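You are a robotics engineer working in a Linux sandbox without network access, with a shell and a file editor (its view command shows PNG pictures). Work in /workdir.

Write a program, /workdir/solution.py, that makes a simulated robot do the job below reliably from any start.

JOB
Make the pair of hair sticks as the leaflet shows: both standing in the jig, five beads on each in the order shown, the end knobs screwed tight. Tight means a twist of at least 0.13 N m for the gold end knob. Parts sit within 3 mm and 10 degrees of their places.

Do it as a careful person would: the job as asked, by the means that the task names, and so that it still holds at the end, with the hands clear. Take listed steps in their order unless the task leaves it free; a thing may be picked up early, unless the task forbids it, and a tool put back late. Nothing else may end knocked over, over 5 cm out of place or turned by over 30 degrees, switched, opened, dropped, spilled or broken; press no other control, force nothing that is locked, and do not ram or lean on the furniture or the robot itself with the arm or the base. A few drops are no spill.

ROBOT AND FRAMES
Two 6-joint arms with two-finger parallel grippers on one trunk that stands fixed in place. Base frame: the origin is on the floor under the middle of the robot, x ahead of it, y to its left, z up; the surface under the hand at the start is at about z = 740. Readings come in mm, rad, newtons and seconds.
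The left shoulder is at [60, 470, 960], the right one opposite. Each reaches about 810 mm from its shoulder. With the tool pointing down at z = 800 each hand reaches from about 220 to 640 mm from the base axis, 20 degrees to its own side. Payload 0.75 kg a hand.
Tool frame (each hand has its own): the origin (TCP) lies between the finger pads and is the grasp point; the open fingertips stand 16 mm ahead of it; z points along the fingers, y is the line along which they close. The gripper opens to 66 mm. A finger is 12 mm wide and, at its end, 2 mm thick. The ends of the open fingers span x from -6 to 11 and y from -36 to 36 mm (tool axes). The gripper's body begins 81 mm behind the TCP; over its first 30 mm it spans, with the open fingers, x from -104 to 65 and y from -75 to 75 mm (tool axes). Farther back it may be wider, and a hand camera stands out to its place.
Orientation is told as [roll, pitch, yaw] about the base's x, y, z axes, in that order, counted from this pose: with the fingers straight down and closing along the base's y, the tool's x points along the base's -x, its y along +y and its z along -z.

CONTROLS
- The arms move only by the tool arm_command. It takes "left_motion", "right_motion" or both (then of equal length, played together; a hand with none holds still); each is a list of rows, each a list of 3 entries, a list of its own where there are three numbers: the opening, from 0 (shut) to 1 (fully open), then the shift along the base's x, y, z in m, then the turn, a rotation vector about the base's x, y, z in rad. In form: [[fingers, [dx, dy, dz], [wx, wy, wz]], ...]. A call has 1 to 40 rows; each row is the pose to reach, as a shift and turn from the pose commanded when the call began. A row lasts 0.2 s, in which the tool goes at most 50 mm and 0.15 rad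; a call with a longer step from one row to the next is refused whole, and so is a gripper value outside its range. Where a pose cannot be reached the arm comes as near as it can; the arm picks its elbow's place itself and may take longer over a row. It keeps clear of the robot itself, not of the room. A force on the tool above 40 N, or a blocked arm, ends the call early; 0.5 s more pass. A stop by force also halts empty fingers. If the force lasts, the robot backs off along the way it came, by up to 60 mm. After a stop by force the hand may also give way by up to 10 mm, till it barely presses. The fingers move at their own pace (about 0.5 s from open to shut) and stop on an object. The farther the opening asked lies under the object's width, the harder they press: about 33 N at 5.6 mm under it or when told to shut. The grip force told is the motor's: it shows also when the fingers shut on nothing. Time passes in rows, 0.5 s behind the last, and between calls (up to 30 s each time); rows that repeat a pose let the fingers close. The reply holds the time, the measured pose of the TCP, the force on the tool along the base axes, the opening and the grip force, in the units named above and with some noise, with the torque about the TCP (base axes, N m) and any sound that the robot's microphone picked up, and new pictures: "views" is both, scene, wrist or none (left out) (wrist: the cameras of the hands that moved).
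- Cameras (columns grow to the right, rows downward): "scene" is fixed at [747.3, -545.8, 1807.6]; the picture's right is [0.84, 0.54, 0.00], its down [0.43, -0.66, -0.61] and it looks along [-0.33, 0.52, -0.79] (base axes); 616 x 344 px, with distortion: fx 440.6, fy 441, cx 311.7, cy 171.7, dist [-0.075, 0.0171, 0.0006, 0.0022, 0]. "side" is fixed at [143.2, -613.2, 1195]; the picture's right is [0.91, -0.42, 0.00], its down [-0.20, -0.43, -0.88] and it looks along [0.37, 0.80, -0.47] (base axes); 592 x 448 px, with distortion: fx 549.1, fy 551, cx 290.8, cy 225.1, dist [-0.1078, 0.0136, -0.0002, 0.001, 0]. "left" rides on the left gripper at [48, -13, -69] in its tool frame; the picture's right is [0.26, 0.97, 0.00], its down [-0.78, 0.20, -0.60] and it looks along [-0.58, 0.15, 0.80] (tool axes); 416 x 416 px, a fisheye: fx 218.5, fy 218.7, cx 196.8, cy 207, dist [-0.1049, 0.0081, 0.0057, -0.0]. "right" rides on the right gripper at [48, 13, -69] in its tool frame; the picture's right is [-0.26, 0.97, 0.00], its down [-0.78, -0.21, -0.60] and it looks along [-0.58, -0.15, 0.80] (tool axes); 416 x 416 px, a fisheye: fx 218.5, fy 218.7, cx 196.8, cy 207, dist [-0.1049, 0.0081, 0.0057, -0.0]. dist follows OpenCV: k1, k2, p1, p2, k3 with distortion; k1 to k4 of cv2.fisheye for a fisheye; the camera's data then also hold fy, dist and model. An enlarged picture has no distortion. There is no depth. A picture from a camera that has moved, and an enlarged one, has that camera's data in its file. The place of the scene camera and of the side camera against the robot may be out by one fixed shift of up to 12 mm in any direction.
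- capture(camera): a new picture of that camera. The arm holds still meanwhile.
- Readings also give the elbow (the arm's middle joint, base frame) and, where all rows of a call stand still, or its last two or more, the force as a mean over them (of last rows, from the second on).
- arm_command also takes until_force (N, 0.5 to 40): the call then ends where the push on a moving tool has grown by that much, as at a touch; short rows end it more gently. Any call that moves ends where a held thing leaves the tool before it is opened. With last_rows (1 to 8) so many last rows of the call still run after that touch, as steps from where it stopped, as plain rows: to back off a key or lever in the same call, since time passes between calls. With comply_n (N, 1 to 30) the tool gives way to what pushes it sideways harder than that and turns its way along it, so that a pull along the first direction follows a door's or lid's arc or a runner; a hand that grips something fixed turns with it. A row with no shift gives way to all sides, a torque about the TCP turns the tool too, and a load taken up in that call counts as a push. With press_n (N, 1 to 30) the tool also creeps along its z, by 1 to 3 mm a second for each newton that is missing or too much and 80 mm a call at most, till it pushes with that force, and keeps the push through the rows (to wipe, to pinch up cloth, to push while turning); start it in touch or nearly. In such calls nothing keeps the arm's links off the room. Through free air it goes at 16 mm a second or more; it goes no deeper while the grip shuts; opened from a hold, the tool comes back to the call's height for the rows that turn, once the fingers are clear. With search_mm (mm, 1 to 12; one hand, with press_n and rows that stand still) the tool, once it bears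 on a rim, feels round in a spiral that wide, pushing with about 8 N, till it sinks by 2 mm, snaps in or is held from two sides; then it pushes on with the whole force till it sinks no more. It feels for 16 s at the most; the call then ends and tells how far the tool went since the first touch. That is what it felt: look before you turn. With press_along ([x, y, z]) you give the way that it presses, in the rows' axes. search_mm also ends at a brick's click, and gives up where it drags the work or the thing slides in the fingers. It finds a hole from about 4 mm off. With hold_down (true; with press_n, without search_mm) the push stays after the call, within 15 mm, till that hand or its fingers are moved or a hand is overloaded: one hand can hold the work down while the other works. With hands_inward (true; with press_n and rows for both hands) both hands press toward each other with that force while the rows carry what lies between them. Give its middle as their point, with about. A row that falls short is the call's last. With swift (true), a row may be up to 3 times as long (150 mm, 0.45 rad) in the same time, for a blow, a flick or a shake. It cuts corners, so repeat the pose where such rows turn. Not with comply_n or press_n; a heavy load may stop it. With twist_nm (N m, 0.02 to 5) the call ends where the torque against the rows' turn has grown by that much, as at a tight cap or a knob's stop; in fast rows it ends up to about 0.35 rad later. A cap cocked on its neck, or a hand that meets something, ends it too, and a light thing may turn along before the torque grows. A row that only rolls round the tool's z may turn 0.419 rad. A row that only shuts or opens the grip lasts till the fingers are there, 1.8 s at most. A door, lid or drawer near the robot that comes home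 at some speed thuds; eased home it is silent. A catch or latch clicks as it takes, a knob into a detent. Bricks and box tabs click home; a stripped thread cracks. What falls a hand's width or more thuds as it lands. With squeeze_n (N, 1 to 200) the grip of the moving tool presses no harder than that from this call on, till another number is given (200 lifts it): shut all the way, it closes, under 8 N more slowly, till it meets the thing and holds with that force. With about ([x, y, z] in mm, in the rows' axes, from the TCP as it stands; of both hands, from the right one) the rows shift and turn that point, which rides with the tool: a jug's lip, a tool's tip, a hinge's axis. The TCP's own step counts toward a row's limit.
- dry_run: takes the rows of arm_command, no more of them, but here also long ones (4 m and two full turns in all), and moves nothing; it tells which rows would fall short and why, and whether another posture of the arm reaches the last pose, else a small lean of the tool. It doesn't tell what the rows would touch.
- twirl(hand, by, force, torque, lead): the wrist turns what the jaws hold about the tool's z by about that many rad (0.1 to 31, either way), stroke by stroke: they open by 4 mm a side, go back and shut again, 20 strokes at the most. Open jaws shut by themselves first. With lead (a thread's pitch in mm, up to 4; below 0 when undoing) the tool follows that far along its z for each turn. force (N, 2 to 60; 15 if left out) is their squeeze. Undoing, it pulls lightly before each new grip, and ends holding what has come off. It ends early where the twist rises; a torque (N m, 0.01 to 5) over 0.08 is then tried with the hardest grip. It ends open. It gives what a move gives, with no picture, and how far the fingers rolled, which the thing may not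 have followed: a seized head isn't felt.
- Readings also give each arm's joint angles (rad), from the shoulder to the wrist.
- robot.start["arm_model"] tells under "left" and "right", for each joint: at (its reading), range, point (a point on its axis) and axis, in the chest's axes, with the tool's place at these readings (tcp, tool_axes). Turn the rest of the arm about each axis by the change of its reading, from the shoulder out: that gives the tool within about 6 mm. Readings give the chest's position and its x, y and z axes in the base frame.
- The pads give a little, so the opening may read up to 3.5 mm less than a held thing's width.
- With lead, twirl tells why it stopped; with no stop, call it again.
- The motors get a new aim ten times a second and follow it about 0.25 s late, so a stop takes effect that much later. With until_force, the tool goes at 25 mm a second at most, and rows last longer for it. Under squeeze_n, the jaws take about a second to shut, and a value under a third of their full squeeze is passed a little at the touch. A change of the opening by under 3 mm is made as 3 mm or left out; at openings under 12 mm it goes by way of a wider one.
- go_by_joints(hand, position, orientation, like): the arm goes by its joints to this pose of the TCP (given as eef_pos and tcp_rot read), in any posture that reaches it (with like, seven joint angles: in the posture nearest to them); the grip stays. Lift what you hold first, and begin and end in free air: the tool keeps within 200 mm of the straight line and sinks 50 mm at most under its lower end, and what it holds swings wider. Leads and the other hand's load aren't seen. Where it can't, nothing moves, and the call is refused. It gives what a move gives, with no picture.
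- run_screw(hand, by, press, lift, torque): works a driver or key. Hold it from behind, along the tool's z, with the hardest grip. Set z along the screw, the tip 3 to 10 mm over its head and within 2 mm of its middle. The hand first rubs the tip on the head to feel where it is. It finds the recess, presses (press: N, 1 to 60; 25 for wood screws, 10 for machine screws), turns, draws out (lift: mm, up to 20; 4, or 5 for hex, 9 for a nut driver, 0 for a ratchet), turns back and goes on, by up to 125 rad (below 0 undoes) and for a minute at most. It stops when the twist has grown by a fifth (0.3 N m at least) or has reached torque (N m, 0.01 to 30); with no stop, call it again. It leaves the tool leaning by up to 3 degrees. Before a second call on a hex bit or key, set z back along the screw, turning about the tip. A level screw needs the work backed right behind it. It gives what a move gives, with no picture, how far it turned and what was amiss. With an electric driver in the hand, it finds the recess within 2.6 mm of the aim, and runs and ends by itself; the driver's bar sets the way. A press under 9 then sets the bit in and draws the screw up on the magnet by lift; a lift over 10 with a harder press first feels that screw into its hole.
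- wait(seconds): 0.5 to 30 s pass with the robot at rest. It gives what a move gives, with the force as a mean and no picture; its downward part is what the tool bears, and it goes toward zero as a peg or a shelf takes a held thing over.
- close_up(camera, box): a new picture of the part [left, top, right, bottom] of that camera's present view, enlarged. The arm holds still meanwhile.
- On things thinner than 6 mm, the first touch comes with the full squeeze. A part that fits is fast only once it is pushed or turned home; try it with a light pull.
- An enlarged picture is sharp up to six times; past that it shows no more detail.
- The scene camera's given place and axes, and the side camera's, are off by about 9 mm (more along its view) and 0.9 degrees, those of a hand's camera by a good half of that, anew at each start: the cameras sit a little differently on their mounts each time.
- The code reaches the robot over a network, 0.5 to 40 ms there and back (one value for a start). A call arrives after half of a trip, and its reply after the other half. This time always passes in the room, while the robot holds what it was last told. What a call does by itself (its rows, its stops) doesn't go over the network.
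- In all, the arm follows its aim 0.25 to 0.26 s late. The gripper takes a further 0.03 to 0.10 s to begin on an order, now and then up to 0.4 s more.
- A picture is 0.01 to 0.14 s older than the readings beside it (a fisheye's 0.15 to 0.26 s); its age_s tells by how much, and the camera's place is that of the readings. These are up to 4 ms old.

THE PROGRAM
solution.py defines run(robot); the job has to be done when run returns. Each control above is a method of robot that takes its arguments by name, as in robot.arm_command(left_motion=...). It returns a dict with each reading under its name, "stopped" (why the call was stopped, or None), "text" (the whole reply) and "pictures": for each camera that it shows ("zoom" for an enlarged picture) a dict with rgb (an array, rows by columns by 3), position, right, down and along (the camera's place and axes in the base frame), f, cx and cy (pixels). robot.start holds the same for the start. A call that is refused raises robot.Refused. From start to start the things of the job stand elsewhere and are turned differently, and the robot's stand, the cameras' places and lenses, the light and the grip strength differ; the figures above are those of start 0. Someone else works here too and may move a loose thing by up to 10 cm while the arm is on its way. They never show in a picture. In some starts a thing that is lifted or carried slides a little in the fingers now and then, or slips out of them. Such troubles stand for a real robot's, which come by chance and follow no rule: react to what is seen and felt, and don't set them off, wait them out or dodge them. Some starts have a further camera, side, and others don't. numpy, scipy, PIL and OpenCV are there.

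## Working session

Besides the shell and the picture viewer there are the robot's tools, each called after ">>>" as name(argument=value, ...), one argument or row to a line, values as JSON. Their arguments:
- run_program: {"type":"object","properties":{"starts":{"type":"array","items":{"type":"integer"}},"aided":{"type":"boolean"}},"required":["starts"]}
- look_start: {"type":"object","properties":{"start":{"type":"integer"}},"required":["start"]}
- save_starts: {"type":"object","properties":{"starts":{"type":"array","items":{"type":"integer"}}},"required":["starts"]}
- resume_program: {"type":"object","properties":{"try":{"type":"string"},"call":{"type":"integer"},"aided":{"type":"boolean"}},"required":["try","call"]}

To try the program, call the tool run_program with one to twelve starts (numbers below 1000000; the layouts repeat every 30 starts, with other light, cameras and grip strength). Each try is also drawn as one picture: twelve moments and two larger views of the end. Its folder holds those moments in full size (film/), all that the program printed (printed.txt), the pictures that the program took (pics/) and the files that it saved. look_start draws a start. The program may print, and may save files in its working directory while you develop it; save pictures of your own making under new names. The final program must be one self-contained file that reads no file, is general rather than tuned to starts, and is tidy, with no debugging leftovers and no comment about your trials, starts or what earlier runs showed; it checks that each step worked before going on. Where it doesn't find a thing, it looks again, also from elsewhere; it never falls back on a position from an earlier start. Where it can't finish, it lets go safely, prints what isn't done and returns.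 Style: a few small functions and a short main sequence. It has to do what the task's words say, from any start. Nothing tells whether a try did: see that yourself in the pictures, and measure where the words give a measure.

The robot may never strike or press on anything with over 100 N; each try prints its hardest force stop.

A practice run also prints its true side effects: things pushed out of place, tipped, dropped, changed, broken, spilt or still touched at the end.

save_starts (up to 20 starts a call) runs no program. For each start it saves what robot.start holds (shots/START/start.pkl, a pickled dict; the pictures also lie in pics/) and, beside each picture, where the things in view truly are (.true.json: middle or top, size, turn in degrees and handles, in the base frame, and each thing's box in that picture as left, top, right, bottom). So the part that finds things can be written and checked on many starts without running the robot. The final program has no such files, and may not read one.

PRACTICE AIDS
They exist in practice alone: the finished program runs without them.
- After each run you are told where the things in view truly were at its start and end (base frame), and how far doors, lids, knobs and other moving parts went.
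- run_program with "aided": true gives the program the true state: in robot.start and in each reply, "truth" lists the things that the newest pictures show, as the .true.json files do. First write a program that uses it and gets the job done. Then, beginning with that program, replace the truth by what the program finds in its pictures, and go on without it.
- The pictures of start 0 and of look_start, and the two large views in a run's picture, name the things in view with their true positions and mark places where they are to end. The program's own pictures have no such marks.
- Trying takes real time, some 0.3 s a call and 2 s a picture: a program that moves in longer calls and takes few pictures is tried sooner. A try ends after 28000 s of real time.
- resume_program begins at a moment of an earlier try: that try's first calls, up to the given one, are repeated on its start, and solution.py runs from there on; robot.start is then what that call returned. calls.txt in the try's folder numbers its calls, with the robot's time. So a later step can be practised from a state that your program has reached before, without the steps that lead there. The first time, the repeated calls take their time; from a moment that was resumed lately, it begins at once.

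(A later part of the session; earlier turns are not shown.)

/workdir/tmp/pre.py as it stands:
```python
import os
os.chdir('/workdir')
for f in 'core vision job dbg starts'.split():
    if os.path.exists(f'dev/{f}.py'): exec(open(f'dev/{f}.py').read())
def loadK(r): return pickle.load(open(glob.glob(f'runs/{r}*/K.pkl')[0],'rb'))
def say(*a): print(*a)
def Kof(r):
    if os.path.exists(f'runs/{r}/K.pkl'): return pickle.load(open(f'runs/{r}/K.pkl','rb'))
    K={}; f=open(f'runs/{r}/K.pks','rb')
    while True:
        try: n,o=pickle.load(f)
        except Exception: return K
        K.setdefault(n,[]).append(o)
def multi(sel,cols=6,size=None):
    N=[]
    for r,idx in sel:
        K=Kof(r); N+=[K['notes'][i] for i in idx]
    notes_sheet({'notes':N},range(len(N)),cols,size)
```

>>> run_program(
  starts=[93,103,92,100,96,97,99,101],
)

```text
start 93: the program ran to its end; ended at 1745 s after 789 calls; force stops 0; side effects: none; picture: runs/043_start93/film.png
truly, at the start (base frame, mm): brown hair stick middle [338.0, 302.0, 764.0], turned 0.0 degrees; gold spacer bead middle [381.0, -224.0, 748.0], turned -89.0 degrees; pink barrel bead middle [329.0, -134.0, 751.0], turned -89.0 degrees; white pearl bead middle [432.0, -269.0, 752.0], turned -89.0 degrees; teal faceted bead middle [380.0, -179.0, 751.0], turned -89.0 degrees; purple drum bead middle [332.0, -272.0, 749.0], turned -89.0 degrees; brown hair stick middle [386.0, 302.0, 764.0], turned 0.0 degrees; gold spacer bead middle [429.0, -131.0, 748.0], turned -89.0 degrees; pink barrel bead middle [382.0, -270.0, 751.0], turned -89.0 degrees; white pearl bead middle [330.0, -180.0, 752.0], turned -89.0 degrees; teal faceted bead middle [331.0, -226.0, 751.0], turned -89.0 degrees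; purple drum bead middle [430.0, -177.0, 749.0], turned -89.0 degrees; gold end knob middle [496.0, 321.0, 757.0], turned -91.0 degrees; gold end knob middle [535.0, 240.0, 748.0], turned -22.0 degrees; orange barrel bead middle [379.0, -133.0, 751.0], turned -89.0 degrees; bead tray middle [380.0, -201.0, 744.0], turned -89.0 degrees
truly, at the end (base frame, mm): brown hair stick middle [422.0, 120.0, 841.0], turned 90.0 degrees; gold spacer bead middle [422.0, 40.0, 871.0], turned -74.0 degrees; pink barrel bead middle [423.0, 39.0, 883.0], turned -74.0 degrees; white pearl bead middle [422.0, 120.0, 898.0], turned -16.0 degrees; teal faceted bead middle [422.0, 120.0, 913.0], turned -12.0 degrees; purple drum bead middle [422.0, 120.0, 925.0], turned -43.0 degrees; brown hair stick middle [422.0, 40.0, 841.0], turned 90.0 degrees; gold spacer bead middle [421.0, 121.0, 871.0], turned -66.0 degrees; pink barrel bead middle [422.0, 121.0, 883.0], turned 0.0 degrees; white pearl bead middle [422.0, 40.0, 898.0], turned -43.0 degrees; teal faceted bead middle [423.0, 39.0, 913.0], turned -36.0 degrees; purple drum bead middle [422.0, 40.0, 925.0], turned -33.0 degrees; gold end knob middle [496.0, 321.0, 757.0], turned -91.0 degrees; gold end knob middle [535.0, 240.0, 748.0], turned -22.0 degrees; green faceted bead middle [431.0, -224.0, 751.0], turned -89.0 degrees; bead tray middle [380.0, -202.0, 744.0], turned -89.0 degrees
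14 Trying again: the end knob does not lie as it did.
14 Trying again: the end knob does not lie as it did.
14 Trying again: the end knob does not lie as it did.
14 Trying again: the end knob does not lie as it did.
14 Trying again: the end knob does not lie as it did.
14 Trying again: the end knob does not lie as it did.
14 Trying again: the end knob does not lie as it did.
14 FAILED setting on the right end knob

start 103: the program ran to its end; ended at 2738 s after 1262 calls; force stops 0; side effects: bead purple does not stay where it was left; picture: runs/043_start103/film.png
truly, at the start (base frame, mm): brown hair stick middle [338.0, 302.0, 764.0], turned 0.0 degrees; gold spacer bead middle [399.0, -214.0, 748.0], turned -81.0 degrees; pink barrel bead middle [334.0, -132.0, 751.0], turned -81.0 degrees; white pearl bead middle [455.0, -252.0, 752.0], turned -81.0 degrees; teal faceted bead middle [391.0, -169.0, 751.0], turned -81.0 degrees; purple drum bead middle [357.0, -268.0, 749.0], turned -81.0 degrees; brown hair stick middle [386.0, 302.0, 764.0], turned 0.0 degrees; gold spacer bead middle [433.0, -115.0, 748.0], turned -81.0 degrees; pink barrel bead middle [406.0, -260.0, 751.0], turned -81.0 degrees; white pearl bead middle [342.0, -177.0, 752.0], turned -81.0 degrees; teal faceted bead middle [349.0, -222.0, 751.0], turned -81.0 degrees; purple drum bead middle [440.0, -161.0, 749.0], turned -81.0 degrees; gold end knob middle [448.0, 373.0, 748.0], turned 140.0 degrees; gold end knob middle [493.0, 274.0, 757.0], turned -93.0 degrees; orange barrel bead middle [384.0, -124.0, 751.0], turned -81.0 degrees; bead tray middle [395.0, -192.0, 744.0], turned -81.0 degrees
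truly, at the end (base frame, mm): brown hair stick middle [422.0, 120.0, 841.0], turned 90.0 degrees; gold spacer bead middle [278.0, 242.0, 744.0], turned 172.0 degrees; pink barrel bead middle [420.0, 44.0, 874.0], turned -71.0 degrees; white pearl bead middle [420.0, 41.0, 889.0], turned -146.0 degrees; teal faceted bead middle [422.0, 120.0, 913.0], turned -43.0 degrees; purple drum bead middle [422.0, 120.0, 925.0], turned -53.0 degrees; brown hair stick middle [421.0, 41.0, 841.0], turned 90.0 degrees; gold spacer bead middle [421.0, 120.0, 871.0], turned -67.0 degrees; pink barrel bead middle [422.0, 120.0, 883.0], turned -27.0 degrees; white pearl bead middle [422.0, 121.0, 898.0], turned -68.0 degrees; teal faceted bead middle [417.0, 46.0, 908.0], turned -62.0 degrees; purple drum bead middle [416.0, 47.0, 926.0], turned -60.0 degrees; gold end knob middle [420.0, 41.0, 941.0], turned 6.0 degrees; gold end knob middle [493.0, 274.0, 757.0], turned -93.0 degrees; bead tray middle [395.0, -193.0, 744.0], turned -81.0 degrees; green faceted bead middle [448.0, -207.0, 751.0], turned -81.0 degrees
15 Trying again: the left arm was stopped: stopped in row 9 (left hand): the held thing left the tool; the commanded pose is now the measured one.
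15 Trying again: the left arm was stopped: stopped in row 9 (left hand): the held thing left the tool; the commanded pose is now the measured one.
15 Trying again: the left arm was stopped: stopped in row 13 (left hand): the held thing left the tool; the commanded pose is now the measured one.
15 Trying again: the left arm was stopped: stopped in row 7 (left hand): the held thing left the tool; the commanded pose is now the measured one.
15 Trying again: the end knob is not screwed home.
15 Trying again: the left arm was stopped: stopped in row 8 (left hand): the held thing left the tool; the commanded pose is now the measured one.
15 Trying again: the end knob is not screwed home.
15 FAILED tightening the right end knob

start 92: the program ran to its end; ended at 2490 s after 1102 calls; force stops 0; side effects: none; picture: runs/043_start92/film.png
truly, at the start (base frame, mm): brown hair stick middle [338.0, 302.0, 764.0], turned 0.0 degrees; gold spacer bead middle [391.0, -170.0, 748.0], turned -82.0 degrees; pink barrel bead middle [328.0, -86.0, 751.0], turned -82.0 degrees; white pearl bead middle [447.0, -208.0, 752.0], turned -82.0 degrees; teal faceted bead middle [384.0, -124.0, 751.0], turned -82.0 degrees; purple drum bead middle [348.0, -222.0, 749.0], turned -82.0 degrees; brown hair stick middle [386.0, 302.0, 764.0], turned 0.0 degrees; gold spacer bead middle [427.0, -71.0, 748.0], turned -82.0 degrees; pink barrel bead middle [397.0, -215.0, 751.0], turned -82.0 degrees; white pearl bead middle [335.0, -131.0, 752.0], turned -82.0 degrees; teal faceted bead middle [341.0, -177.0, 751.0], turned -82.0 degrees; purple drum bead middle [434.0, -117.0, 749.0], turned -82.0 degrees; gold end knob middle [493.0, 346.0, 757.0], turned 69.0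 degrees; gold end knob middle [495.0, 277.0, 757.0], turned -92.0 degrees; orange barrel bead middle [377.0, -79.0, 751.0], turned -82.0 degrees; bead tray middle [387.0, -147.0, 744.0], turned -82.0 degrees
truly, at the end (base frame, mm): brown hair stick middle [422.0, 41.0, 841.0], turned 90.0 degrees; gold spacer bead middle [423.0, 41.0, 871.0], turned -83.0 degrees; pink barrel bead middle [423.0, 41.0, 883.0], turned -83.0 degrees; white pearl bead middle [423.0, 41.0, 898.0], turned -71.0 degrees; teal faceted bead middle [424.0, 120.0, 913.0], turned -89.0 degrees; purple drum bead middle [423.0, 41.0, 925.0], turned -76.0 degrees; brown hair stick middle [423.0, 120.0, 841.0], turned 90.0 degrees; gold spacer bead middle [423.0, 120.0, 871.0], turned -126.0 degrees; pink barrel bead middle [424.0, 120.0, 883.0], turned -46.0 degrees; white pearl bead middle [424.0, 120.0, 898.0], turned -71.0 degrees; teal faceted bead middle [423.0, 41.0, 913.0], turned -40.0 degrees; purple drum bead middle [424.0, 121.0, 925.0], turned -112.0 degrees; gold end knob middle [267.0, 175.0, 748.0], turned 129.0 degrees; gold end knob middle [423.0, 41.0, 941.0], turned -88.0 degrees; green faceted bead middle [438.0, -165.0, 751.0], turned -82.0 degrees; bead tray middle [384.0, -150.0, 744.0], turned -82.0 degrees
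10 Trying again: the teal bead is not where it was thought to be.
10 Trying again: the way of the left arm passes a joint's stop.
11 Trying again: the way of the left arm passes a joint's stop.
17 Trying again: the end knob is not in the left hand.
17 Trying again: the end knob is not in the left hand.
17 Trying again: the end knob is not in the left hand.
17 Trying again: the end knob is not in the left hand.
17 Trying again: the end knob is not in the left hand.
17 Trying again: the end knob is not in the left hand.
17 Trying again: the end knob is not in the left hand.
17 FAILED tightening the left end knob

start 100: the program ran to its end; ended at 2684 s after 1177 calls; force stops 0; side effects: none; picture: runs/043_start100/film.png
truly, at the start (base frame, mm): brown hair stick middle [338.0, 302.0, 764.0], turned 0.0 degrees; gold spacer bead middle [370.0, -228.0, 748.0], turned -110.0 degrees; pink barrel bead middle [355.0, -125.0, 751.0], turned -110.0 degrees; white pearl bead middle [401.0, -289.0, 752.0], turned -110.0 degrees; teal faceted bead middle [386.0, -185.0, 751.0], turned -110.0 degrees; purple drum bead middle [307.0, -254.0, 749.0], turned -110.0 degrees; brown hair stick middle [386.0, 302.0, 764.0], turned 0.0 degrees; gold spacer bead middle [449.0, -159.0, 748.0], turned -110.0 degrees; pink barrel bead middle [354.0, -272.0, 751.0], turned -110.0 degrees; white pearl bead middle [339.0, -168.0, 752.0], turned -110.0 degrees; teal faceted bead middle [323.0, -211.0, 751.0], turned -110.0 degrees; purple drum bead middle [433.0, -202.0, 749.0], turned -110.0 degrees; gold end knob middle [488.0, 331.0, 757.0], turned -91.0 degrees; gold end knob middle [497.0, 277.0, 757.0], turned -90.0 degrees; orange barrel bead middle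 [402.0, -142.0, 751.0], turned -110.0 degrees; bead tray middle [378.0, -207.0, 744.0], turned -110.0 degrees
truly, at the end (base frame, mm): brown hair stick middle [422.0, 40.0, 841.0], turned 87.0 degrees; gold spacer bead middle [422.0, 40.0, 871.0], turned -134.0 degrees; pink barrel bead middle [422.0, 119.0, 883.0], turned -108.0 degrees; white pearl bead middle [422.0, 41.0, 898.0], turned -95.0 degrees; teal faceted bead middle [422.0, 119.0, 913.0], turned -91.0 degrees; purple drum bead middle [422.0, 41.0, 925.0], turned -160.0 degrees; brown hair stick middle [422.0, 120.0, 841.0], turned 86.0 degrees; gold spacer bead middle [422.0, 119.0, 871.0], turned -119.0 degrees; pink barrel bead middle [422.0, 41.0, 883.0], turned -82.0 degrees; white pearl bead middle [422.0, 119.0, 898.0], turned -97.0 degrees; teal faceted bead middle [422.0, 41.0, 913.0], turned -123.0 degrees; purple drum bead middle [422.0, 119.0, 925.0], turned -103.0 degrees; gold end knob middle [422.0, 120.0, 941.0], turned 120.0 degrees; gold end knob middle [422.0, 40.0, 941.0], turned -88.0 degrees; green faceted bead middle [417.0, -246.0, 751.0], turned -110.0 degrees; bead tray middle [378.0, -207.0, 744.0], turned -110.0 degrees
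17 END 2684.0

start 96: the program ran to its end; ended at 2171 s after 893 calls; force stops 0; side effects: none; picture: runs/043_start96/film.png
truly, at the start (base frame, mm): brown hair stick middle [338.0, 402.0, 764.0], turned 0.0 degrees; gold spacer bead middle [399.0, -112.0, 748.0], turned -109.0 degrees; pink barrel bead middle [382.0, -9.0, 751.0], turned -109.0 degrees; white pearl bead middle [431.0, -172.0, 752.0], turned -109.0 degrees; teal faceted bead middle [414.0, -69.0, 751.0], turned -109.0 degrees; purple drum bead middle [336.0, -139.0, 749.0], turned -109.0 degrees; brown hair stick middle [386.0, 402.0, 764.0], turned 0.0 degrees; gold spacer bead middle [476.0, -42.0, 748.0], turned -109.0 degrees; pink barrel bead middle [383.0, -155.0, 751.0], turned -109.0 degrees; white pearl bead middle [367.0, -52.0, 752.0], turned -109.0 degrees; teal faceted bead middle [351.0, -96.0, 751.0], turned -109.0 degrees; purple drum bead middle [461.0, -85.0, 749.0], turned -109.0 degrees; gold end knob middle [492.0, 424.0, 757.0], turned -90.0 degrees; gold end knob middle [485.0, 382.0, 757.0], turned -85.0 degrees; orange barrel bead middle [429.0, -25.0, 751.0], turned -109.0 degrees; bead tray middle [406.0, -90.0, 744.0], turned -109.0 degrees
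truly, at the end (base frame, mm): brown hair stick middle [422.0, 220.0, 841.0], turned 87.0 degrees; gold spacer bead middle [423.0, 140.0, 871.0], turned -168.0 degrees; pink barrel bead middle [424.0, 140.0, 883.0], turned -138.0 degrees; white pearl bead middle [424.0, 140.0, 898.0], turned -134.0 degrees; teal faceted bead middle [422.0, 220.0, 913.0], turned -82.0 degrees; purple drum bead middle [425.0, 140.0, 925.0], turned 167.0 degrees; brown hair stick middle [423.0, 140.0, 841.0], turned 90.0 degrees; gold spacer bead middle [422.0, 220.0, 871.0], turned -109.0 degrees; pink barrel bead middle [422.0, 220.0, 883.0], turned -51.0 degrees; white pearl bead middle [422.0, 220.0, 898.0], turned -92.0 degrees; teal faceted bead middle [424.0, 140.0, 913.0], turned 127.0 degrees; purple drum bead middle [422.0, 220.0, 925.0], turned -118.0 degrees; gold end knob middle [423.0, 220.0, 941.0], turned 153.0 degrees; gold end knob middle [424.0, 140.0, 941.0], turned -36.0 degrees; bandana middle [440.0, -390.0, 744.0], its own corners [[242.0, -486.0, 740.0], [495.0, -406.0, 744.0], [645.0, -340.0, 741.0], [335.0, -471.0, 741.0]], 60% lying open; green faceted bead middle [446.0, -128.0, 751.0], turned -109.0 degrees
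17 END 2170.6

start 97: the program ran to its end; ended at 2585 s after 1116 calls; force stops 0; side effects: none; picture: runs/043_start97/film.png
truly, at the start (base frame, mm): brown hair stick middle [338.0, 302.0, 764.0], turned 0.0 degrees; gold spacer bead middle [340.0, -210.0, 748.0], turned -110.0 degrees; pink barrel bead middle [325.0, -106.0, 751.0], turned -110.0 degrees; white pearl bead middle [372.0, -270.0, 752.0], turned -110.0 degrees; teal faceted bead middle [356.0, -167.0, 751.0], turned -110.0 degrees; purple drum bead middle [278.0, -236.0, 749.0], turned -110.0 degrees; brown hair stick middle [386.0, 302.0, 764.0], turned 0.0 degrees; gold spacer bead middle [419.0, -140.0, 748.0], turned -110.0 degrees; pink barrel bead middle [325.0, -253.0, 751.0], turned -110.0 degrees; white pearl bead middle [309.0, -150.0, 752.0], turned -110.0 degrees; teal faceted bead middle [293.0, -193.0, 751.0], turned -110.0 degrees; purple drum bead middle [403.0, -184.0, 749.0], turned -110.0 degrees; gold end knob middle [497.0, 332.0, 757.0], turned -87.0 degrees; gold end knob middle [494.0, 298.0, 757.0], turned -103.0 degrees; orange barrel bead middle [372.0, -123.0, 751.0], turned -110.0 degrees; bead tray middle [348.0, -188.0, 744.0], turned -110.0 degrees
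truly, at the end (base frame, mm): brown hair stick middle [422.0, 120.0, 841.0], turned 89.0 degrees; gold spacer bead middle [422.0, 40.0, 871.0], turned 90.0 degrees; pink barrel bead middle [421.0, 119.0, 883.0], turned -98.0 degrees; white pearl bead middle [422.0, 40.0, 898.0], turned -109.0 degrees; teal faceted bead middle [421.0, 119.0, 913.0], turned -35.0 degrees; purple drum bead middle [423.0, 41.0, 925.0], turned -163.0 degrees; brown hair stick middle [422.0, 40.0, 841.0], turned 89.0 degrees; gold spacer bead middle [421.0, 119.0, 871.0], turned -115.0 degrees; pink barrel bead middle [422.0, 40.0, 883.0], turned -73.0 degrees; white pearl bead middle [421.0, 119.0, 898.0], turned -91.0 degrees; teal faceted bead middle [422.0, 40.0, 913.0], turned -136.0 degrees; purple drum bead middle [421.0, 119.0, 925.0], turned -43.0 degrees; gold end knob middle [421.0, 120.0, 941.0], turned 125.0 degrees; gold end knob middle [423.0, 40.0, 941.0], turned 148.0 degrees; green faceted bead middle [388.0, -227.0, 751.0], turned -110.0 degrees; bead tray middle [349.0, -188.0, 744.0], turned -110.0 degrees
16 Trying again: there is no room to move the end knob.
17 END 2584.8

start 99: the program ran to its end; ended at 2191 s after 926 calls; force stops 0; side effects: none; picture: runs/043_start99/film.png
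truly, at the start (base frame, mm): brown hair stick middle [288.0, 402.0, 764.0], turned 0.0 degrees; gold spacer bead middle [329.0, -94.0, 748.0], turned -113.0 degrees; pink barrel bead middle [319.0, 10.0, 751.0], turned -113.0 degrees; white pearl bead middle [358.0, -156.0, 752.0], turned -113.0 degrees; teal faceted bead middle [347.0, -51.0, 751.0], turned -113.0 degrees; purple drum bead middle [266.0, -117.0, 749.0], turned -113.0 degrees; brown hair stick middle [336.0, 402.0, 764.0], turned 0.0 degrees; gold spacer bead middle [411.0, -28.0, 748.0], turned -113.0 degrees; pink barrel bead middle [312.0, -136.0, 751.0], turned -113.0 degrees; white pearl bead middle [301.0, -32.0, 752.0], turned -113.0 degrees; teal faceted bead middle [283.0, -74.0, 751.0], turned -113.0 degrees; purple drum bead middle [393.0, -71.0, 749.0], turned -113.0 degrees; gold end knob middle [447.0, 426.0, 757.0], turned -85.0 degrees; gold end knob middle [432.0, 391.0, 757.0], turned -73.0 degrees; orange barrel bead middle [365.0, -9.0, 751.0], turned -113.0 degrees; bead tray middle [338.0, -73.0, 744.0], turned -113.0 degrees
truly, at the end (base frame, mm): brown hair stick middle [373.0, 220.0, 841.0], turned 89.0 degrees; gold spacer bead middle [372.0, 140.0, 871.0], turned -63.0 degrees; pink barrel bead middle [372.0, 140.0, 883.0], turned -120.0 degrees; white pearl bead middle [372.0, 140.0, 898.0], turned 124.0 degrees; teal faceted bead middle [373.0, 140.0, 913.0], turned -70.0 degrees; purple drum bead middle [373.0, 140.0, 925.0], turned -61.0 degrees; brown hair stick middle [372.0, 140.0, 841.0], turned 88.0 degrees; gold spacer bead middle [374.0, 220.0, 871.0], turned 22.0 degrees; pink barrel bead middle [374.0, 220.0, 883.0], turned -50.0 degrees; white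 pearl bead middle [374.0, 221.0, 898.0], turned 114.0 degrees; teal faceted bead middle [374.0, 221.0, 913.0], turned 132.0 degrees; purple drum bead middle [373.0, 220.0, 925.0], turned 45.0 degrees; gold end knob middle [373.0, 140.0, 941.0], turned 147.0 degrees; gold end knob middle [374.0, 221.0, 941.0], turned -98.0 degrees; bandana middle [390.0, -390.0, 744.0], its own corners [[192.0, -486.0, 740.0], [445.0, -406.0, 744.0], [595.0, -340.0, 741.0], [285.0, -471.0, 741.0]], 60% lying open; green faceted bead middle [376.0, -113.0, 751.0], turned -113.0 degrees
17 END 2191.0

start 101: the program ran to its end; ended at 2418 s after 1031 calls; force stops 0; side effects: none; picture: runs/043_start101/film.png
truly, at the start (base frame, mm): brown hair stick middle [338.0, 302.0, 764.0], turned 0.0 degrees; gold spacer bead middle [339.0, -158.0, 748.0], turned -102.0 degrees; pink barrel bead middle [309.0, -57.0, 751.0], turned -102.0 degrees; white pearl bead middle [378.0, -213.0, 752.0], turned -102.0 degrees; teal faceted bead middle [349.0, -113.0, 751.0], turned -102.0 degrees; purple drum bead middle [280.0, -192.0, 749.0], turned -102.0 degrees; brown hair stick middle [386.0, 302.0, 764.0], turned 0.0 degrees; gold spacer bead middle [407.0, -79.0, 748.0], turned -102.0 degrees; pink barrel bead middle [329.0, -203.0, 751.0], turned -102.0 degrees; white pearl bead middle [300.0, -102.0, 752.0], turned -102.0 degrees; teal faceted bead middle [290.0, -147.0, 751.0], turned -102.0 degrees; purple drum bead middle [398.0, -123.0, 749.0], turned -102.0 degrees; gold end knob middle [493.0, 321.0, 757.0], turned -88.0 degrees; gold end knob middle [492.0, 276.0, 757.0], turned -90.0 degrees; orange barrel bead middle [358.0, -68.0, 751.0], turned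 -102.0 degrees; bead tray middle [344.0, -135.0, 744.0], turned -102.0 degrees
truly, at the end (base frame, mm): brown hair stick middle [422.0, 40.0, 841.0], turned 88.0 degrees; gold spacer bead middle [422.0, 39.0, 871.0], turned -148.0 degrees; pink barrel bead middle [422.0, 120.0, 883.0], turned -129.0 degrees; white pearl bead middle [422.0, 120.0, 898.0], turned -112.0 degrees; teal faceted bead middle [423.0, 40.0, 913.0], turned -100.0 degrees; purple drum bead middle [423.0, 40.0, 925.0], turned -163.0 degrees; brown hair stick middle [422.0, 120.0, 841.0], turned 90.0 degrees; gold spacer bead middle [422.0, 120.0, 871.0], turned -174.0 degrees; pink barrel bead middle [423.0, 40.0, 883.0], turned -95.0 degrees; white pearl bead middle [424.0, 40.0, 898.0], turned -124.0 degrees; teal faceted bead middle [422.0, 120.0, 913.0], turned -111.0 degrees; purple drum bead middle [422.0, 120.0, 925.0], turned -135.0 degrees; gold end knob middle [423.0, 40.0, 941.0], turned 136.0 degrees; gold end knob middle [422.0, 120.0, 941.0], turned -34.0 degrees; green faceted bead middle [390.0, -168.0, 751.0], turned -102.0 degrees; bead tray middle [346.0, -135.0, 744.0], turned -102.0 degrees
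17 The fingers slipped on the seated end knob before they felt the full twist.
17 END 2417.9
```

```bash
cd /workdir; echo 93; sed -n '/=== 14/,$p' runs/043_start93/say.txt | head -14; echo 103;  sed -n '/=== 4/,/=== 7/p' runs/043_start103/say.txt; echo 92; sed -n '/=== 16/,$p' runs/043_start92/say.txt | head -50
```

```text
93
=== 14 setting on the right end knob 1436.5 700 188
seen end knob [524.76 235.32 749.49] 1.57 -1.96 [0.52 0.93 0.34]
seen end knob [526.85 237.37 753.26] 0.0 0.0 [0.3  0.66 0.44]
!! Trying again: the end knob does not lie as it did. 711 193
seen end knob [524.6  235.29 749.68] 1.57 -1.97 [0.51 0.93 0.32]
seen end knob [526.65 237.23 753.37] 0.0 0.0 [0.3  0.65 0.42]
!! Trying again: the end knob does not lie as it did. 724 199
seen end knob [525.01 235.13 749.42] 1.57 -1.96 [0.46 0.93 0.32]
seen end knob [526.79 237.15 753.08] 0.0 0.0 [0.3  0.67 0.44]
!! Trying again: the end knob does not lie as it did. 737 205
seen end knob [524.79 235.19 749.57] 1.57 -1.97 [0.52 0.93 0.32]
seen end knob [526.16 236.67 752.56] 0.25 -2.92 [0.27 0.72 0.44]
!! Trying again: the end knob does not lie as it did. 750 211
seen end knob [524.77 235.38 749.79] 1.57 -1.97 [0.5  0.93 0.31]
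103
=== 4 threading the right gold spacer 409.7 198 46
seen gold spacer [ 400.19 -209.62  746.45] 0.0 0.0 [0.92 0.61 0.29]
seen gold spacer [ 399.67 -209.8   746.5 ] 0.0 0.0 [0.94 0.63 0.47]
near [ 399.43 -210.12  746.75] 0.86
at [-0.2  -0.12  0.75] [ 1.23 -0.22 15.52]
held [ 1.23 -0.   15.52] [ 0.61  0.43 15.48] [-0.01 -0.02  1.  ] 0.82 13.7
put [ 0.86  1.23 -0.51] [ 2.2  4.6 -0.6]
seen gold spacer [311.62  61.44 743.63] 0.0 0.0 [0.94 0.49 0.3 ]
seen gold spacer [311.69  55.99 743.95] 0.0 0.0 [0.92 0.48 0.28]
near [311.37  56.69 745.07] 0.83
at [ 0.1   0.75 -0.62] [ 0.44 -0.44 14.34]
held [ 0.44 -0.   14.34] [ 0.31  0.77 14.55] [-0.    0.01  1.  ] 0.88 13.7
tip [431.09  45.49 938.07] [0.24 1.77 0.31] [0.02, 0.06, 0.07]
held [ 0.44 -0.   14.34] [ 0.3   0.67 14.6 ] [-0.01  0.02  1.  ] 0.88 13.7
ease [0. 0. 0.] [ 0.65 -0.17  1.27] [ 1.8 -3.5  0.7] 13.7
down [ -0.08  -0.2  -45.17] [-0.4 -0.3 -1.3] 13.7
on pin [-1.73 -0.03 -0.06] 0.82 [ 4.87  0.33 -0.95]
=== 5 threading the left gold spacer 543.0 258 61
seen gold spacer [ 437.61 -111.36  744.27] 0.0 0.0 [1.02 0.67 0.45]
seen gold spacer [ 442.98 -113.13  749.91] 0.0 0.0 [0.99 0.69 0.51]
near [ 443.21 -113.59  749.94] 0.86
at [-0.13 -0.83  1.11] [ 3.47  0.57 15.94]
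held [ 3.47  0.   15.94] [ 3.52  0.61 15.83] [ 0.05 -0.04  1.  ] 0.87 13.7
tip [430.95 124.94 936.79] [ 0.86  1.4  -0.45] [0.2, 0.1, 0.16]
held [ 3.47  0.   15.94] [ 3.59  0.78 15.83] [ 0.04 -0.03  1.  ] 0.85 13.7
ease [0. 0. 0.] [-2.22  0.94 -1.29] [-1.   0.9 -1.7] 13.7
down [  0.92  -0.64 -45.44] [ 1.9 -1.8  0. ] 13.7
on pin [-0.49 -0.08 -0.5 ] 0.84 [ 4.81  0.33 -0.94]
=== 6 threading the right pink bead 624.1 293 71
seen pink bead [ 338.41 -124.53  748.14] 0.0 0.0 [1.03 0.  ]
seen pink bead [ 344.23 -130.03  753.25] 0.0 0.0 [ 1.02 -0.19]
near [ 344.21 -130.17  753.23] 0.86
at [0.57 0.07 1.21] [ 2.46 -0.54 13.21]
held [ 2.46 -0.   13.21] [ 1.68  0.73 13.3 ] [-0.02  0.    1.  ] 0.77 16.3
tip [431.13  45.3  937.61] [ 0.03 -0.19 -0.46] [0.03, 0.03, 0.06]
held [ 2.46 -0.   13.21] [ 1.73  0.88 13.47] [-0.01 -0.01  1.  ] 0.79 16.3
ease [0. 0. 0.] [-0.4  -1.14 -1.12] [-1.5  1.7 -1. ] 16.3
down [ -1.34   1.1  -45.47] [ 1.5 -0.6 -0.6] 16.3
on pin [-1.67 -1.16 -1.39] 0.81 [5.12 0.77 0.23]
=== 7 threading the left pink bead 706.5 333 82
92
=== 16 setting on the left end knob 2172.8 964 201
seen end knob [493.32 348.32 758.42] 0.0 0.0 [0.3  0.9  0.65]
seen end knob [493.15 348.62 758.62] 0.0 0.0 [0.35 0.9  0.65]
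near [493.11 348.61 758.1 ] 0.86
at [ 0.45  0.16 -0.18] [ 0.78 -0.28 10.22]
held [ 0.78 -0.   10.22] [ 1.09  0.71 10.28] [-0.   -0.01  1.  ] 0.75 14.7
tip [426.12 122.28 936.81] [-0.73 -0.22 -0.3 ] [0.05, 0.04, 0.08]
held [ 0.78 -0.   10.22] [ 1.03  0.34 10.52] [ 0.   -0.01  1.  ] 0.86 14.7
press [ 2.17 -1.65 -1.43]
held [ 0.78 -0.   10.22] [-0.1   0.41  9.36] [-0.09 -0.    1.  ] 0.75 14.7
gap [-0.24 -0.78 15.79] 0.63
held [ 0.78 -0.   10.22] [0.17 0.34 9.56] [-0.03 -0.06  1.  ] 0.83 14.7
press [ 2.6  -2.09 -0.54]
held [ 0.78 -0.   10.22] [-0.04  0.22  9.52] [-0.03  0.02  1.  ] 0.76 14.7
gap [ 0.72 -0.82 14.12] 0.85
held [ 0.78 -0.   10.22] [0.11 0.41 9.48] [-0.   -0.01  1.  ] 0.81 14.7
press [-0.45 -0.1   1.54]
held [ 0.78 -0.   10.22] [-0.22  0.27  9.4 ] [-0.02  0.02  1.  ] 0.79 14.7
gap [-1.12  0.17  9.36] 0.91
=== 17 tightening the left end knob 2280.6 1020 218
grip [ 0.31  0.94 -0.08] 2.3
!! Trying again: the end knob is not in the left hand. 1028 218
grip [ 0.6  -1.09 -0.72] 2.3
!! Trying again: the end knob is not in the left hand. 1035 218
grip [-0.66  1.25 -0.62] 2.3
!! Trying again: the end knob is not in the left hand. 1048 218
grip [-0.38  0.77  0.84] 0.0
!! Trying again: the end knob is not in the left hand. 1063 218
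grip [-0.29  0.38  0.7 ] 0.0
!! Trying again: the end knob is not in the left hand. 1074 218
grip [ 0.51 -0.71  2.66] 0.0
!! Trying again: the end knob is not in the left hand. 1095 218
grip [-0.32  0.27 -0.26] 0.0
!! Trying again: the end knob is not in the left hand. 1102 218
!! FAILED tightening the left end knob 1102 218
cpu 141.51
```

```bash
cd /workdir; cat > tmp/a.py <<'E'
exec(open('/workdir/tmp/pre.py').read())
multi([('043_start103',[56,57,58,59,60,70,81]),('043_start92',[209,210,211,212,213,214,215,216,217]),('043_start93',[190,191,192,210])],5,300)
E
python3 tmp/a.py; grep -n "^--- 2[45][0-9] " runs/043_start103/log.txt | head -20
```

```text
3508:--- 240 close_up {'camera': 'left', 'box': [206, 127, 260, 181]}
3510:--- 241 arm_command {'left_motion': 8}
3533:--- 242 close_up {'camera': 'left', 'box': [163, 115, 220, 171]}
3535:--- 243 close_up {'camera': 'left', 'box': [140, 137, 228, 225]}
3537:--- 244 arm_command {'left_motion': 6}
3560:--- 245 arm_command {'left_motion': 9}
3583:--- 246 arm_command {'left_motion': 6}
3606:--- 247 arm_command {'left_motion': 10}
3629:--- 248 arm_command {'left_motion': 6}
3652:--- 249 arm_command {'left_motion': 10}
3675:--- 250 arm_command {'left_motion': 6}
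3698:--- 251 arm_command {'left_motion': 10}
3721:--- 252 arm_command {'left_motion': 6}
3744:--- 253 arm_command {'left_motion': 10}
3767:--- 254 arm_command {'left_motion': 10}
3790:--- 255 arm_command {'left_motion': 13}
3813:--- 256 arm_command {'left_motion': 3}
3836:--- 257 arm_command {'left_motion': 14}
3859:--- 258 close_up {'camera': 'left', 'box': [174, 68, 225, 118]}
3861:--- 259 arm_command {'left_motion': 11}
```

View /workdir/tmp/m.png

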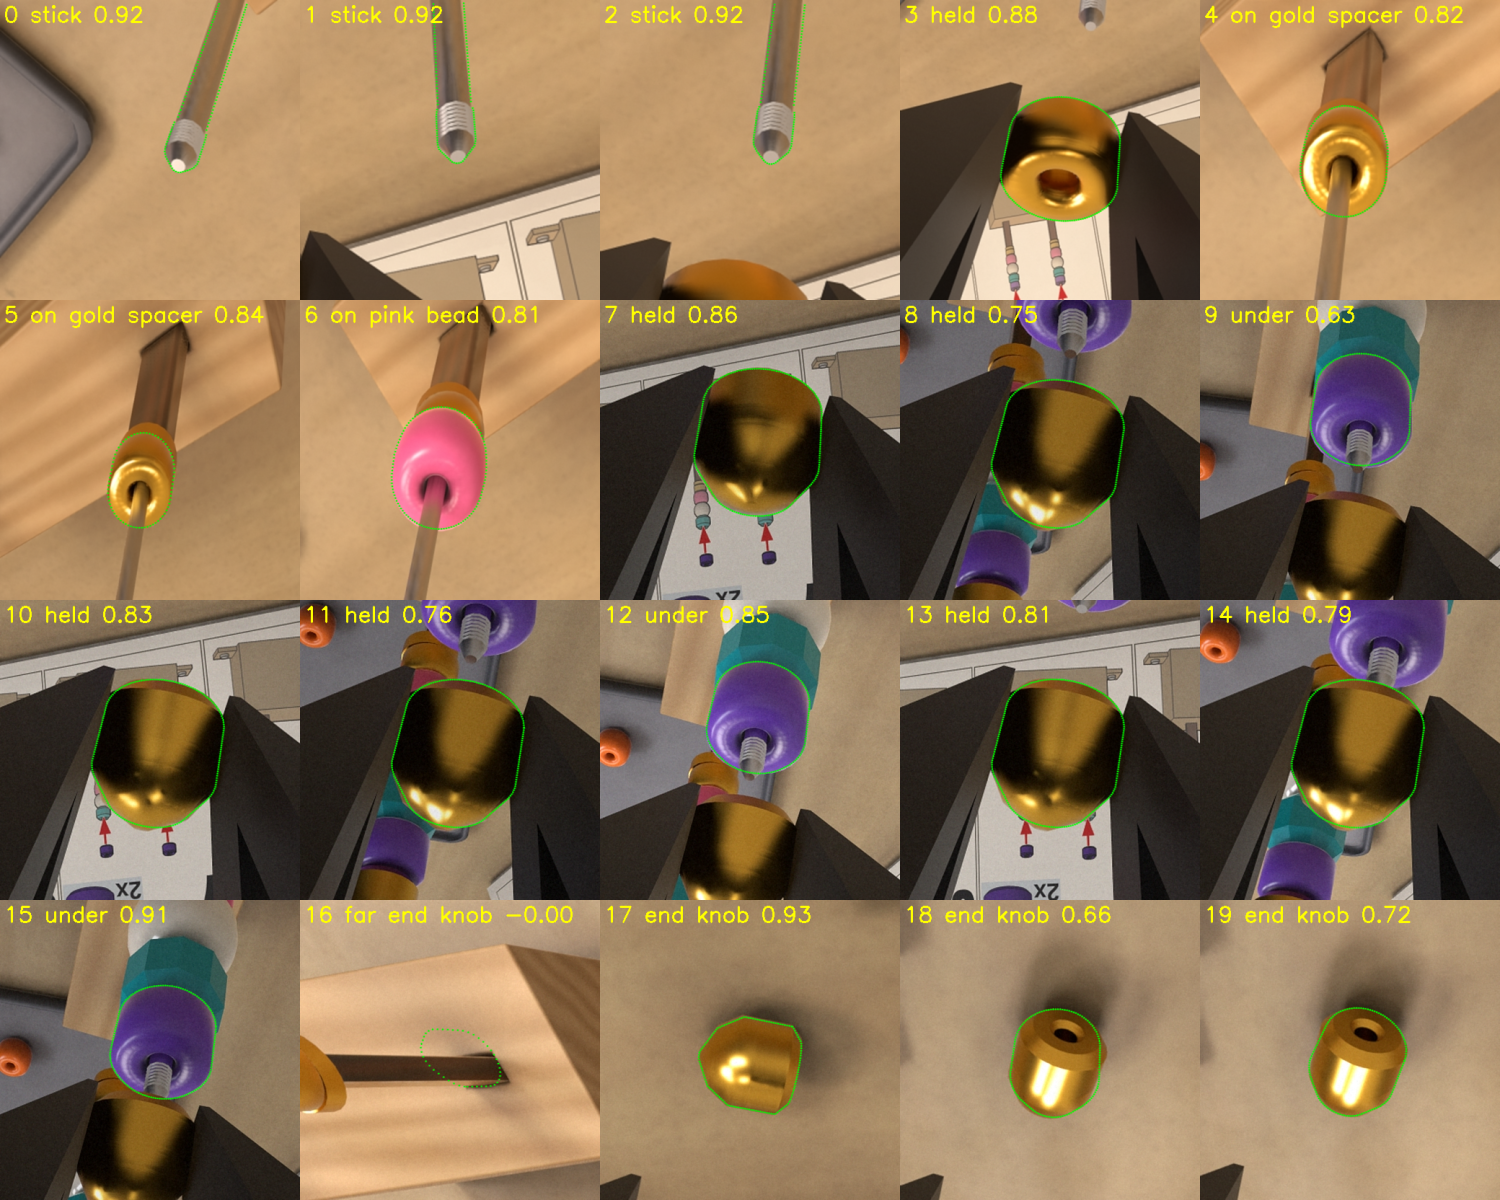

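```bash
cd /workdir; grep "on pin" runs/043_start103/say.txt; sed -n '/=== 14/,$p' runs/043_start103/say.txt | head -70
```

```text
on pin [-1.73 -0.03 -0.06] 0.82 [ 4.87  0.33 -0.95]
on pin [-0.49 -0.08 -0.5 ] 0.84 [ 4.81  0.33 -0.94]
on pin [-1.67 -1.16 -1.39] 0.81 [5.12 0.77 0.23]
on pin [-0.13  0.35 -0.86] 0.85 [5.11 0.79 0.24]
on pin [ 0.31 -0.38 -0.26] 0.84 [ 5.44  0.1  -0.12]
on pin [ 0.15 -0.06 -0.58] 0.82 [ 5.42  0.1  -0.12]
on pin [ 0.11 -0.84 -0.83] 0.81 [ 4.81 -0.88 -0.03]
on pin [ 0.1  -0.26 -1.19] 0.74 [ 4.86 -0.96 -0.02]
on pin [-0.25 -0.11 -0.93] 0.93 [4.98 0.42 0.65]
on pin [-0.1  -0.51 -1.  ] 0.92 [4.98 0.43 0.66]
=== 14 setting on the right end knob 1519.2 747 183
seen end knob [452.27 377.6  746.57] 1.57 -2.23 [0.45 0.91 0.36]
seen end knob [452.54 376.91 745.35] 1.57 -2.26 [0.54 0.92 0.45]
near [452.33 376.4  745.63] 0.75
at [ 0.5  -0.09  0.7 ] [5.23 0.57 9.63]
held [5.23 0.   9.63] [5.36 0.33 9.85] [-0.61 -0.79  0.08] 0.75 14.8
put [ 0.32 -1.21  1.54] [  3.7 -11.9   6. ]
seen end knob [312.15  58.   752.51] 0.0 0.0 [0.61 0.98 0.24]
seen end knob [311.37  59.74 751.38] 0.0 0.0 [0.66 0.86 0.45]
near [310.93  59.88 750.51] 0.92
at [-0.86  1.14 -1.32] [-1.36  0.17  9.67]
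held [-1.36  0.    9.67] [-1.58  0.31  9.42] [-0.  0.  1.] 0.81 14.8
tip [428.95  45.46 938.08] [ 0.07  0.12 -0.2 ] [0.11, 0.17, 0.28]
held [-1.36  0.    9.67] [-1.33  0.51  9.75] [-0.  0.  1.] 0.88 14.8
press [ 1.28 -0.32 -1.57]
held [-1.36  0.    9.67] [-1.45  0.21  9.52] [-0.02  0.02  1.  ] 0.92 14.8
gap [ 1.26 -0.23  5.89] 0.65
=== 15 tightening the right end knob 1665.5 811 201
grip [ 1.9  -0.91 -0.9 ] 14.8
stroke 0.08 -1.4 -0.07 False
grip [ 0.27 -0.12  3.44] 14.8
stroke 0.08 -1.4 0.1 False
grip [0.69 0.48 2.93] 14.8
stroke 0.08 -1.4 -0.03 False
grip [ 0.22 -0.85  2.46] 14.8
stroke 0.08 -1.4 0.02 False
grip [-0.08  0.27 -1.64] 14.8
stroke 0.08 -1.4 0.02 False
grip [0.24 0.13 2.44] 14.8
stroke 0.08 -1.4 -0.03 False
grip [-0.83  0.11  4.75] 14.8
stroke 0.08 -1.4 0.05 False
grip [-0.72  0.68 -1.41] 14.8
stroke 0.08 -1.4 0.07 False
grip [1.08 0.22 3.22] 14.8
stroke 0.08 -1.4 -0.02 False
grip [-1.08  0.3  -2.12] 14.8
stroke 0.08 -1.4 -0.03 False
grip [ 0.69  1.21 -0.51] 14.8
stroke 0.08 -1.4 -0.02 False
grip [0.41 0.61 2.75] 14.8
stroke 0.08 -1.4 -0.07 False
grip [-0.91 -0.87 -0.84] 14.8
stroke 0.08 -1.4 -0.02 False
grip [ 0.1  -0.04 -0.82] 14.8
stroke 0.08 -0.65 0.05 True
grip [ 0.13  0.69 -2.27] 14.8
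stroke 0.14 0.06 0.02 True
grip [ 0.01  0.45 -3.13] 14.8
stroke 0.08 1.24 -0.03 True
grip [-0.01 -0.71 -5.66] 14.4
stroke 0.14 0.13 0.02 True
grip [ 0.14 -1.46 -4.08] 14.8
!! Trying again: the left arm was stopped: stopped in row 9 (left hand): the held thing left the tool; the commanded pose is now the measured one. 964 201
grip [-0.12 -1.16  0.15] 14.8
!! Trying again: the left arm was stopped: stopped in row 9 (left hand): the held thing left the tool; the commanded pose is now the measured one. 980 201
grip [ 1.21 -1.01  2.32] 14.8
!! Trying again: the left arm was stopped: stopped in row 13 (left hand): the held thing left the tool; the commanded pose is now the measured one. 998 201
grip [ 0.74 -1.57  1.07] 14.8
stroke 0.08 1.19 -0.01 True
grip [ 0.58 -0.72 -4.19] 14.8
stroke 0.14 -0.34 0.13 False
grip [ 0.22  0.56 -2.37] 14.8
stroke 0.08 0.2 0.01 True
grip [ 0.64 -1.07 -2.64] 14.4
!! Trying again: the left arm was stopped: stopped in row 7 (left hand): the held thing left the tool; the commanded pose is now the measured one. 1046 201
grip [ 0.7  -0.13  1.07] 14.8
stroke 0.08 1.19 0.03 True
grip [ 0.59 -0.68 -4.08] 17.1
stroke 0.14 -0.29 0.04 True
```

View /workdir/runs/043_start103/film.png

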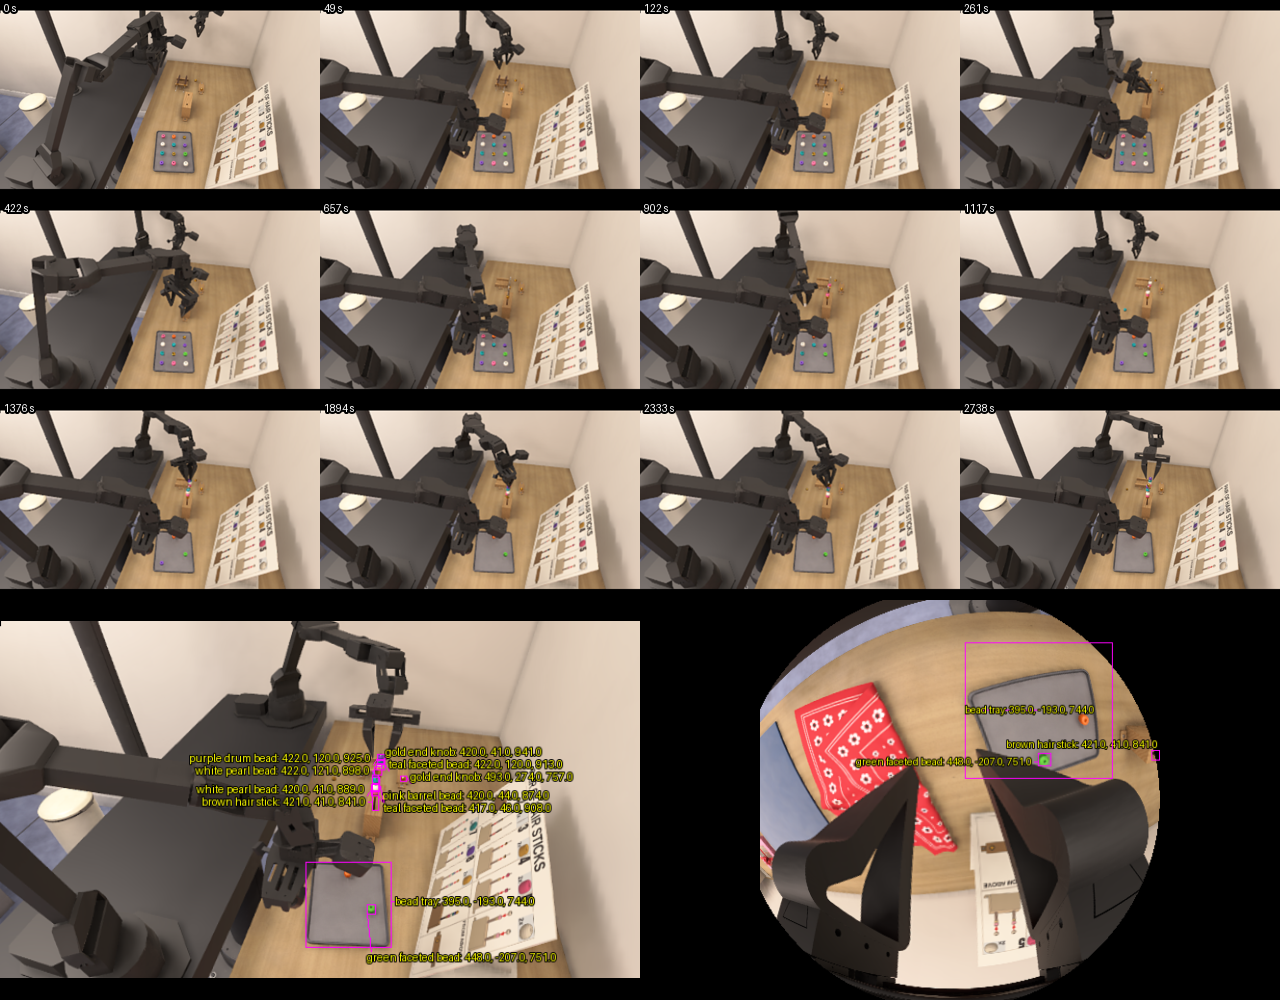

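```bash
cd /workdir; cat tmp/logv.py | head -30; python3 tmp/logv.py runs/043_start103/log.txt 925 968; grep -n -i "sound\|thud\|crack\|click" runs/043_start103/log.txt | head
```

```text
import re,sys
def parse(f):
    out=[]
    for blk in open(f).read().split('--- ')[1:]:
        L=blk.split('\n'); d={'n':int(L[0].split()[0]),'call':L[0],'extra':[]}
        for l in L[1:]:
            m=re.match(r'(left_\w+|right_\w+|clock|left_joint angles|right_joint angles): (.*)',l)
            if m: d[m.group(1)]=m.group(2)
            elif l and not l.startswith(('chest','left_mean','right_mean','left joints','right joints')): d['extra'].append(l)
        out.append(d)
    return out
if __name__=='__main__':
    P=parse(sys.argv[1]); a,b=int(sys.argv[2]),int(sys.argv[3]); s=sys.argv[4] if len(sys.argv)>4 else 'left'
    for d in P:
        if a<=d['n']<=b: print(d['call'][:46].replace("arm_command ",""),d.get(s+'_eef_pos',''),d.get(s+'_wrist_force',''),d.get(s+'_gripper_width',''),[e[:90] for e in d['extra']] or '')
925 {'left_motion': 6} [420.8, 46.9, 962.9] [0.6, 1.5, -0.9] 30.0 
926 {'left_motion': 9} [419.8, 48.2, 951.6] [-2.6, 2.6, -2.1] 30.0 
927 {'left_motion': 6} [421.3, 47.7, 962.7] [-0.1, -0.8, -0.6] 30.0 
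928 {'left_motion': 9} [420.0, 48.0, 952.5] [-3.2, 4.3, -2.2] 30.0 
929 {'left_motion': 3} [420.2, 47.6, 952.7] [-0.7, 0.0, 0.4] 14.8 
930 {'left_motion': 12, 'twist_nm' [421.9, 48.2, 952.9] [-1.2, 1.4, -0.6] 14.8 ['stopped in row 5 (left hand): the torque grew by the amount asked; the commanded pose is n']
931 {'left_motion': 3} [422.2, 48.9, 952.7] [-3.6, 3.4, -1.2] 30.0 
932 {'left_motion': 17} [420.6, 45.8, 950.1] [-1.5, 1.6, -1.0] 30.0 
933 {'left_motion': 6} [420.8, 45.7, 963.7] [1.0, -2.3, 0.2] 30.0 
934 {'left_motion': 9} [420.3, 44.9, 951.8] [1.9, -2.2, 1.2] 30.0 
935 {'left_motion': 3} [420.2, 45.0, 951.9] [0.9, -3.1, 0.7] 14.8 
936 {'left_motion': 30, 'twist_nm' [419.6, 45.9, 952.9] [-6.0, 9.6, 0.1] 14.8 ['stopped in row 3 (left hand): the torque grew by the amount asked; the commanded pose is n']
937 {'left_motion': 3} [419.8, 46.0, 953.7] [2.0, -2.6, 0.8] 30.0 
938 {'left_motion': 13} [420.7, 47.6, 946.9] [0.8, -1.8, -0.2] 30.0 
939 {'left_motion': 6} [423.2, 47.7, 961.5] [5.0, -6.0, 1.4] 30.0 
940 {'left_motion': 9} [422.3, 48.8, 949.9] [3.8, -3.6, 0.9] 30.0 
941 {'left_motion': 6} [419.4, 49.1, 961.6] [-2.0, 3.2, -2.1] 30.0 
942 {'left_motion': 9} [420.1, 47.4, 951.0] [-1.6, 1.6, -1.9] 30.0 
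943 {'left_motion': 6} [420.5, 47.1, 965.7] [0.0, 0.5, -0.6] 30.0 
944 {'left_motion': 10} [420.6, 47.8, 950.1] [-0.2, 1.1, -0.4] 30.0 
945 {'left_motion': 6} [421.0, 47.0, 965.2] [0.9, -2.4, 1.1] 30.0 
946 {'left_motion': 10} [421.7, 48.3, 953.6] [3.6, -3.9, 1.0] 30.0 
947 {'left_motion': 6} [420.5, 47.8, 960.9] [4.7, -5.8, 0.9] 30.0 
948 {'left_motion': 8} [419.3, 50.3, 948.4] [-1.8, 1.1, -2.0] 30.0 
949 {'left_motion': 3} [419.5, 50.2, 949.7] [-2.6, 3.8, -1.0] 14.4 
950 {'left_motion': 12, 'twist_nm' [419.6, 50.2, 950.5] [-3.1, 3.6, 0.4] 14.4 ['stopped in row 4 (left hand): the torque grew by the amount asked; the commanded pose is n']
951 {'left_motion': 3} [419.3, 49.8, 950.5] [-0.7, 0.0, 0.0] 29.3 
952 {'left_motion': 17} [420.7, 44.0, 949.2] [4.0, -6.7, 1.0] 29.3 
953 {'left_motion': 6} [420.9, 46.0, 965.6] [1.5, -0.9, 0.3] 29.3 
954 {'left_motion': 10} [420.3, 44.9, 957.1] [-4.5, 7.2, -2.5] 29.3 
955 {'left_motion': 6} [420.3, 45.0, 960.7] [-2.0, 2.8, -1.9] 29.3 
956 {'left_motion': 8} [419.7, 44.9, 953.0] [-5.0, 8.4, -3.3] 29.3 
957 {'left_motion': 6} [420.5, 44.6, 957.6] [7.7, -10.3, 2.5] 29.3 
958 {'left_motion': 7} [421.2, 44.2, 946.9] [6.0, -8.7, 1.8] 29.3 
959 {'left_motion': 6} [420.7, 45.0, 964.1] [-5.7, 8.0, -3.2] 29.3 
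960 {'left_motion': 9} [420.0, 46.7, 949.6] [-4.6, 6.6, -3.2] 29.3 
961 {'left_motion': 6} [420.1, 45.8, 968.6] [-4.6, 7.3, -1.4] 29.3 
962 {'left_motion': 11} [420.5, 46.1, 950.8] [-1.7, 3.5, -1.6] 29.3 
963 {'left_motion': 3} [420.5, 46.0, 950.9] [2.4, -2.9, 1.0] 14.8 
964 {'left_motion': 30, 'twist_nm' [413.7, 44.9, 949.0] [-2.5, 2.2, 0.2] 0.0 ['stopped in row 9 (left hand): the held thing left the tool; the commanded pose is now the ']
965 {'left_motion': 3} [412.3, 44.7, 948.7] [-3.3, 2.8, -1.7] 14.8 
966 {'left_motion': 9} [412.2, 46.6, 977.4] [-3.5, 4.6, -2.6] 14.8 
967 {'left_motion': 16} [420.5, 47.5, 984.2] [-0.3, 1.4, -1.6] 30.0 
968 {'left_motion': 6} [421.5, 49.3, 965.1] [-1.2, 0.9, -0.8] 30.0 
```

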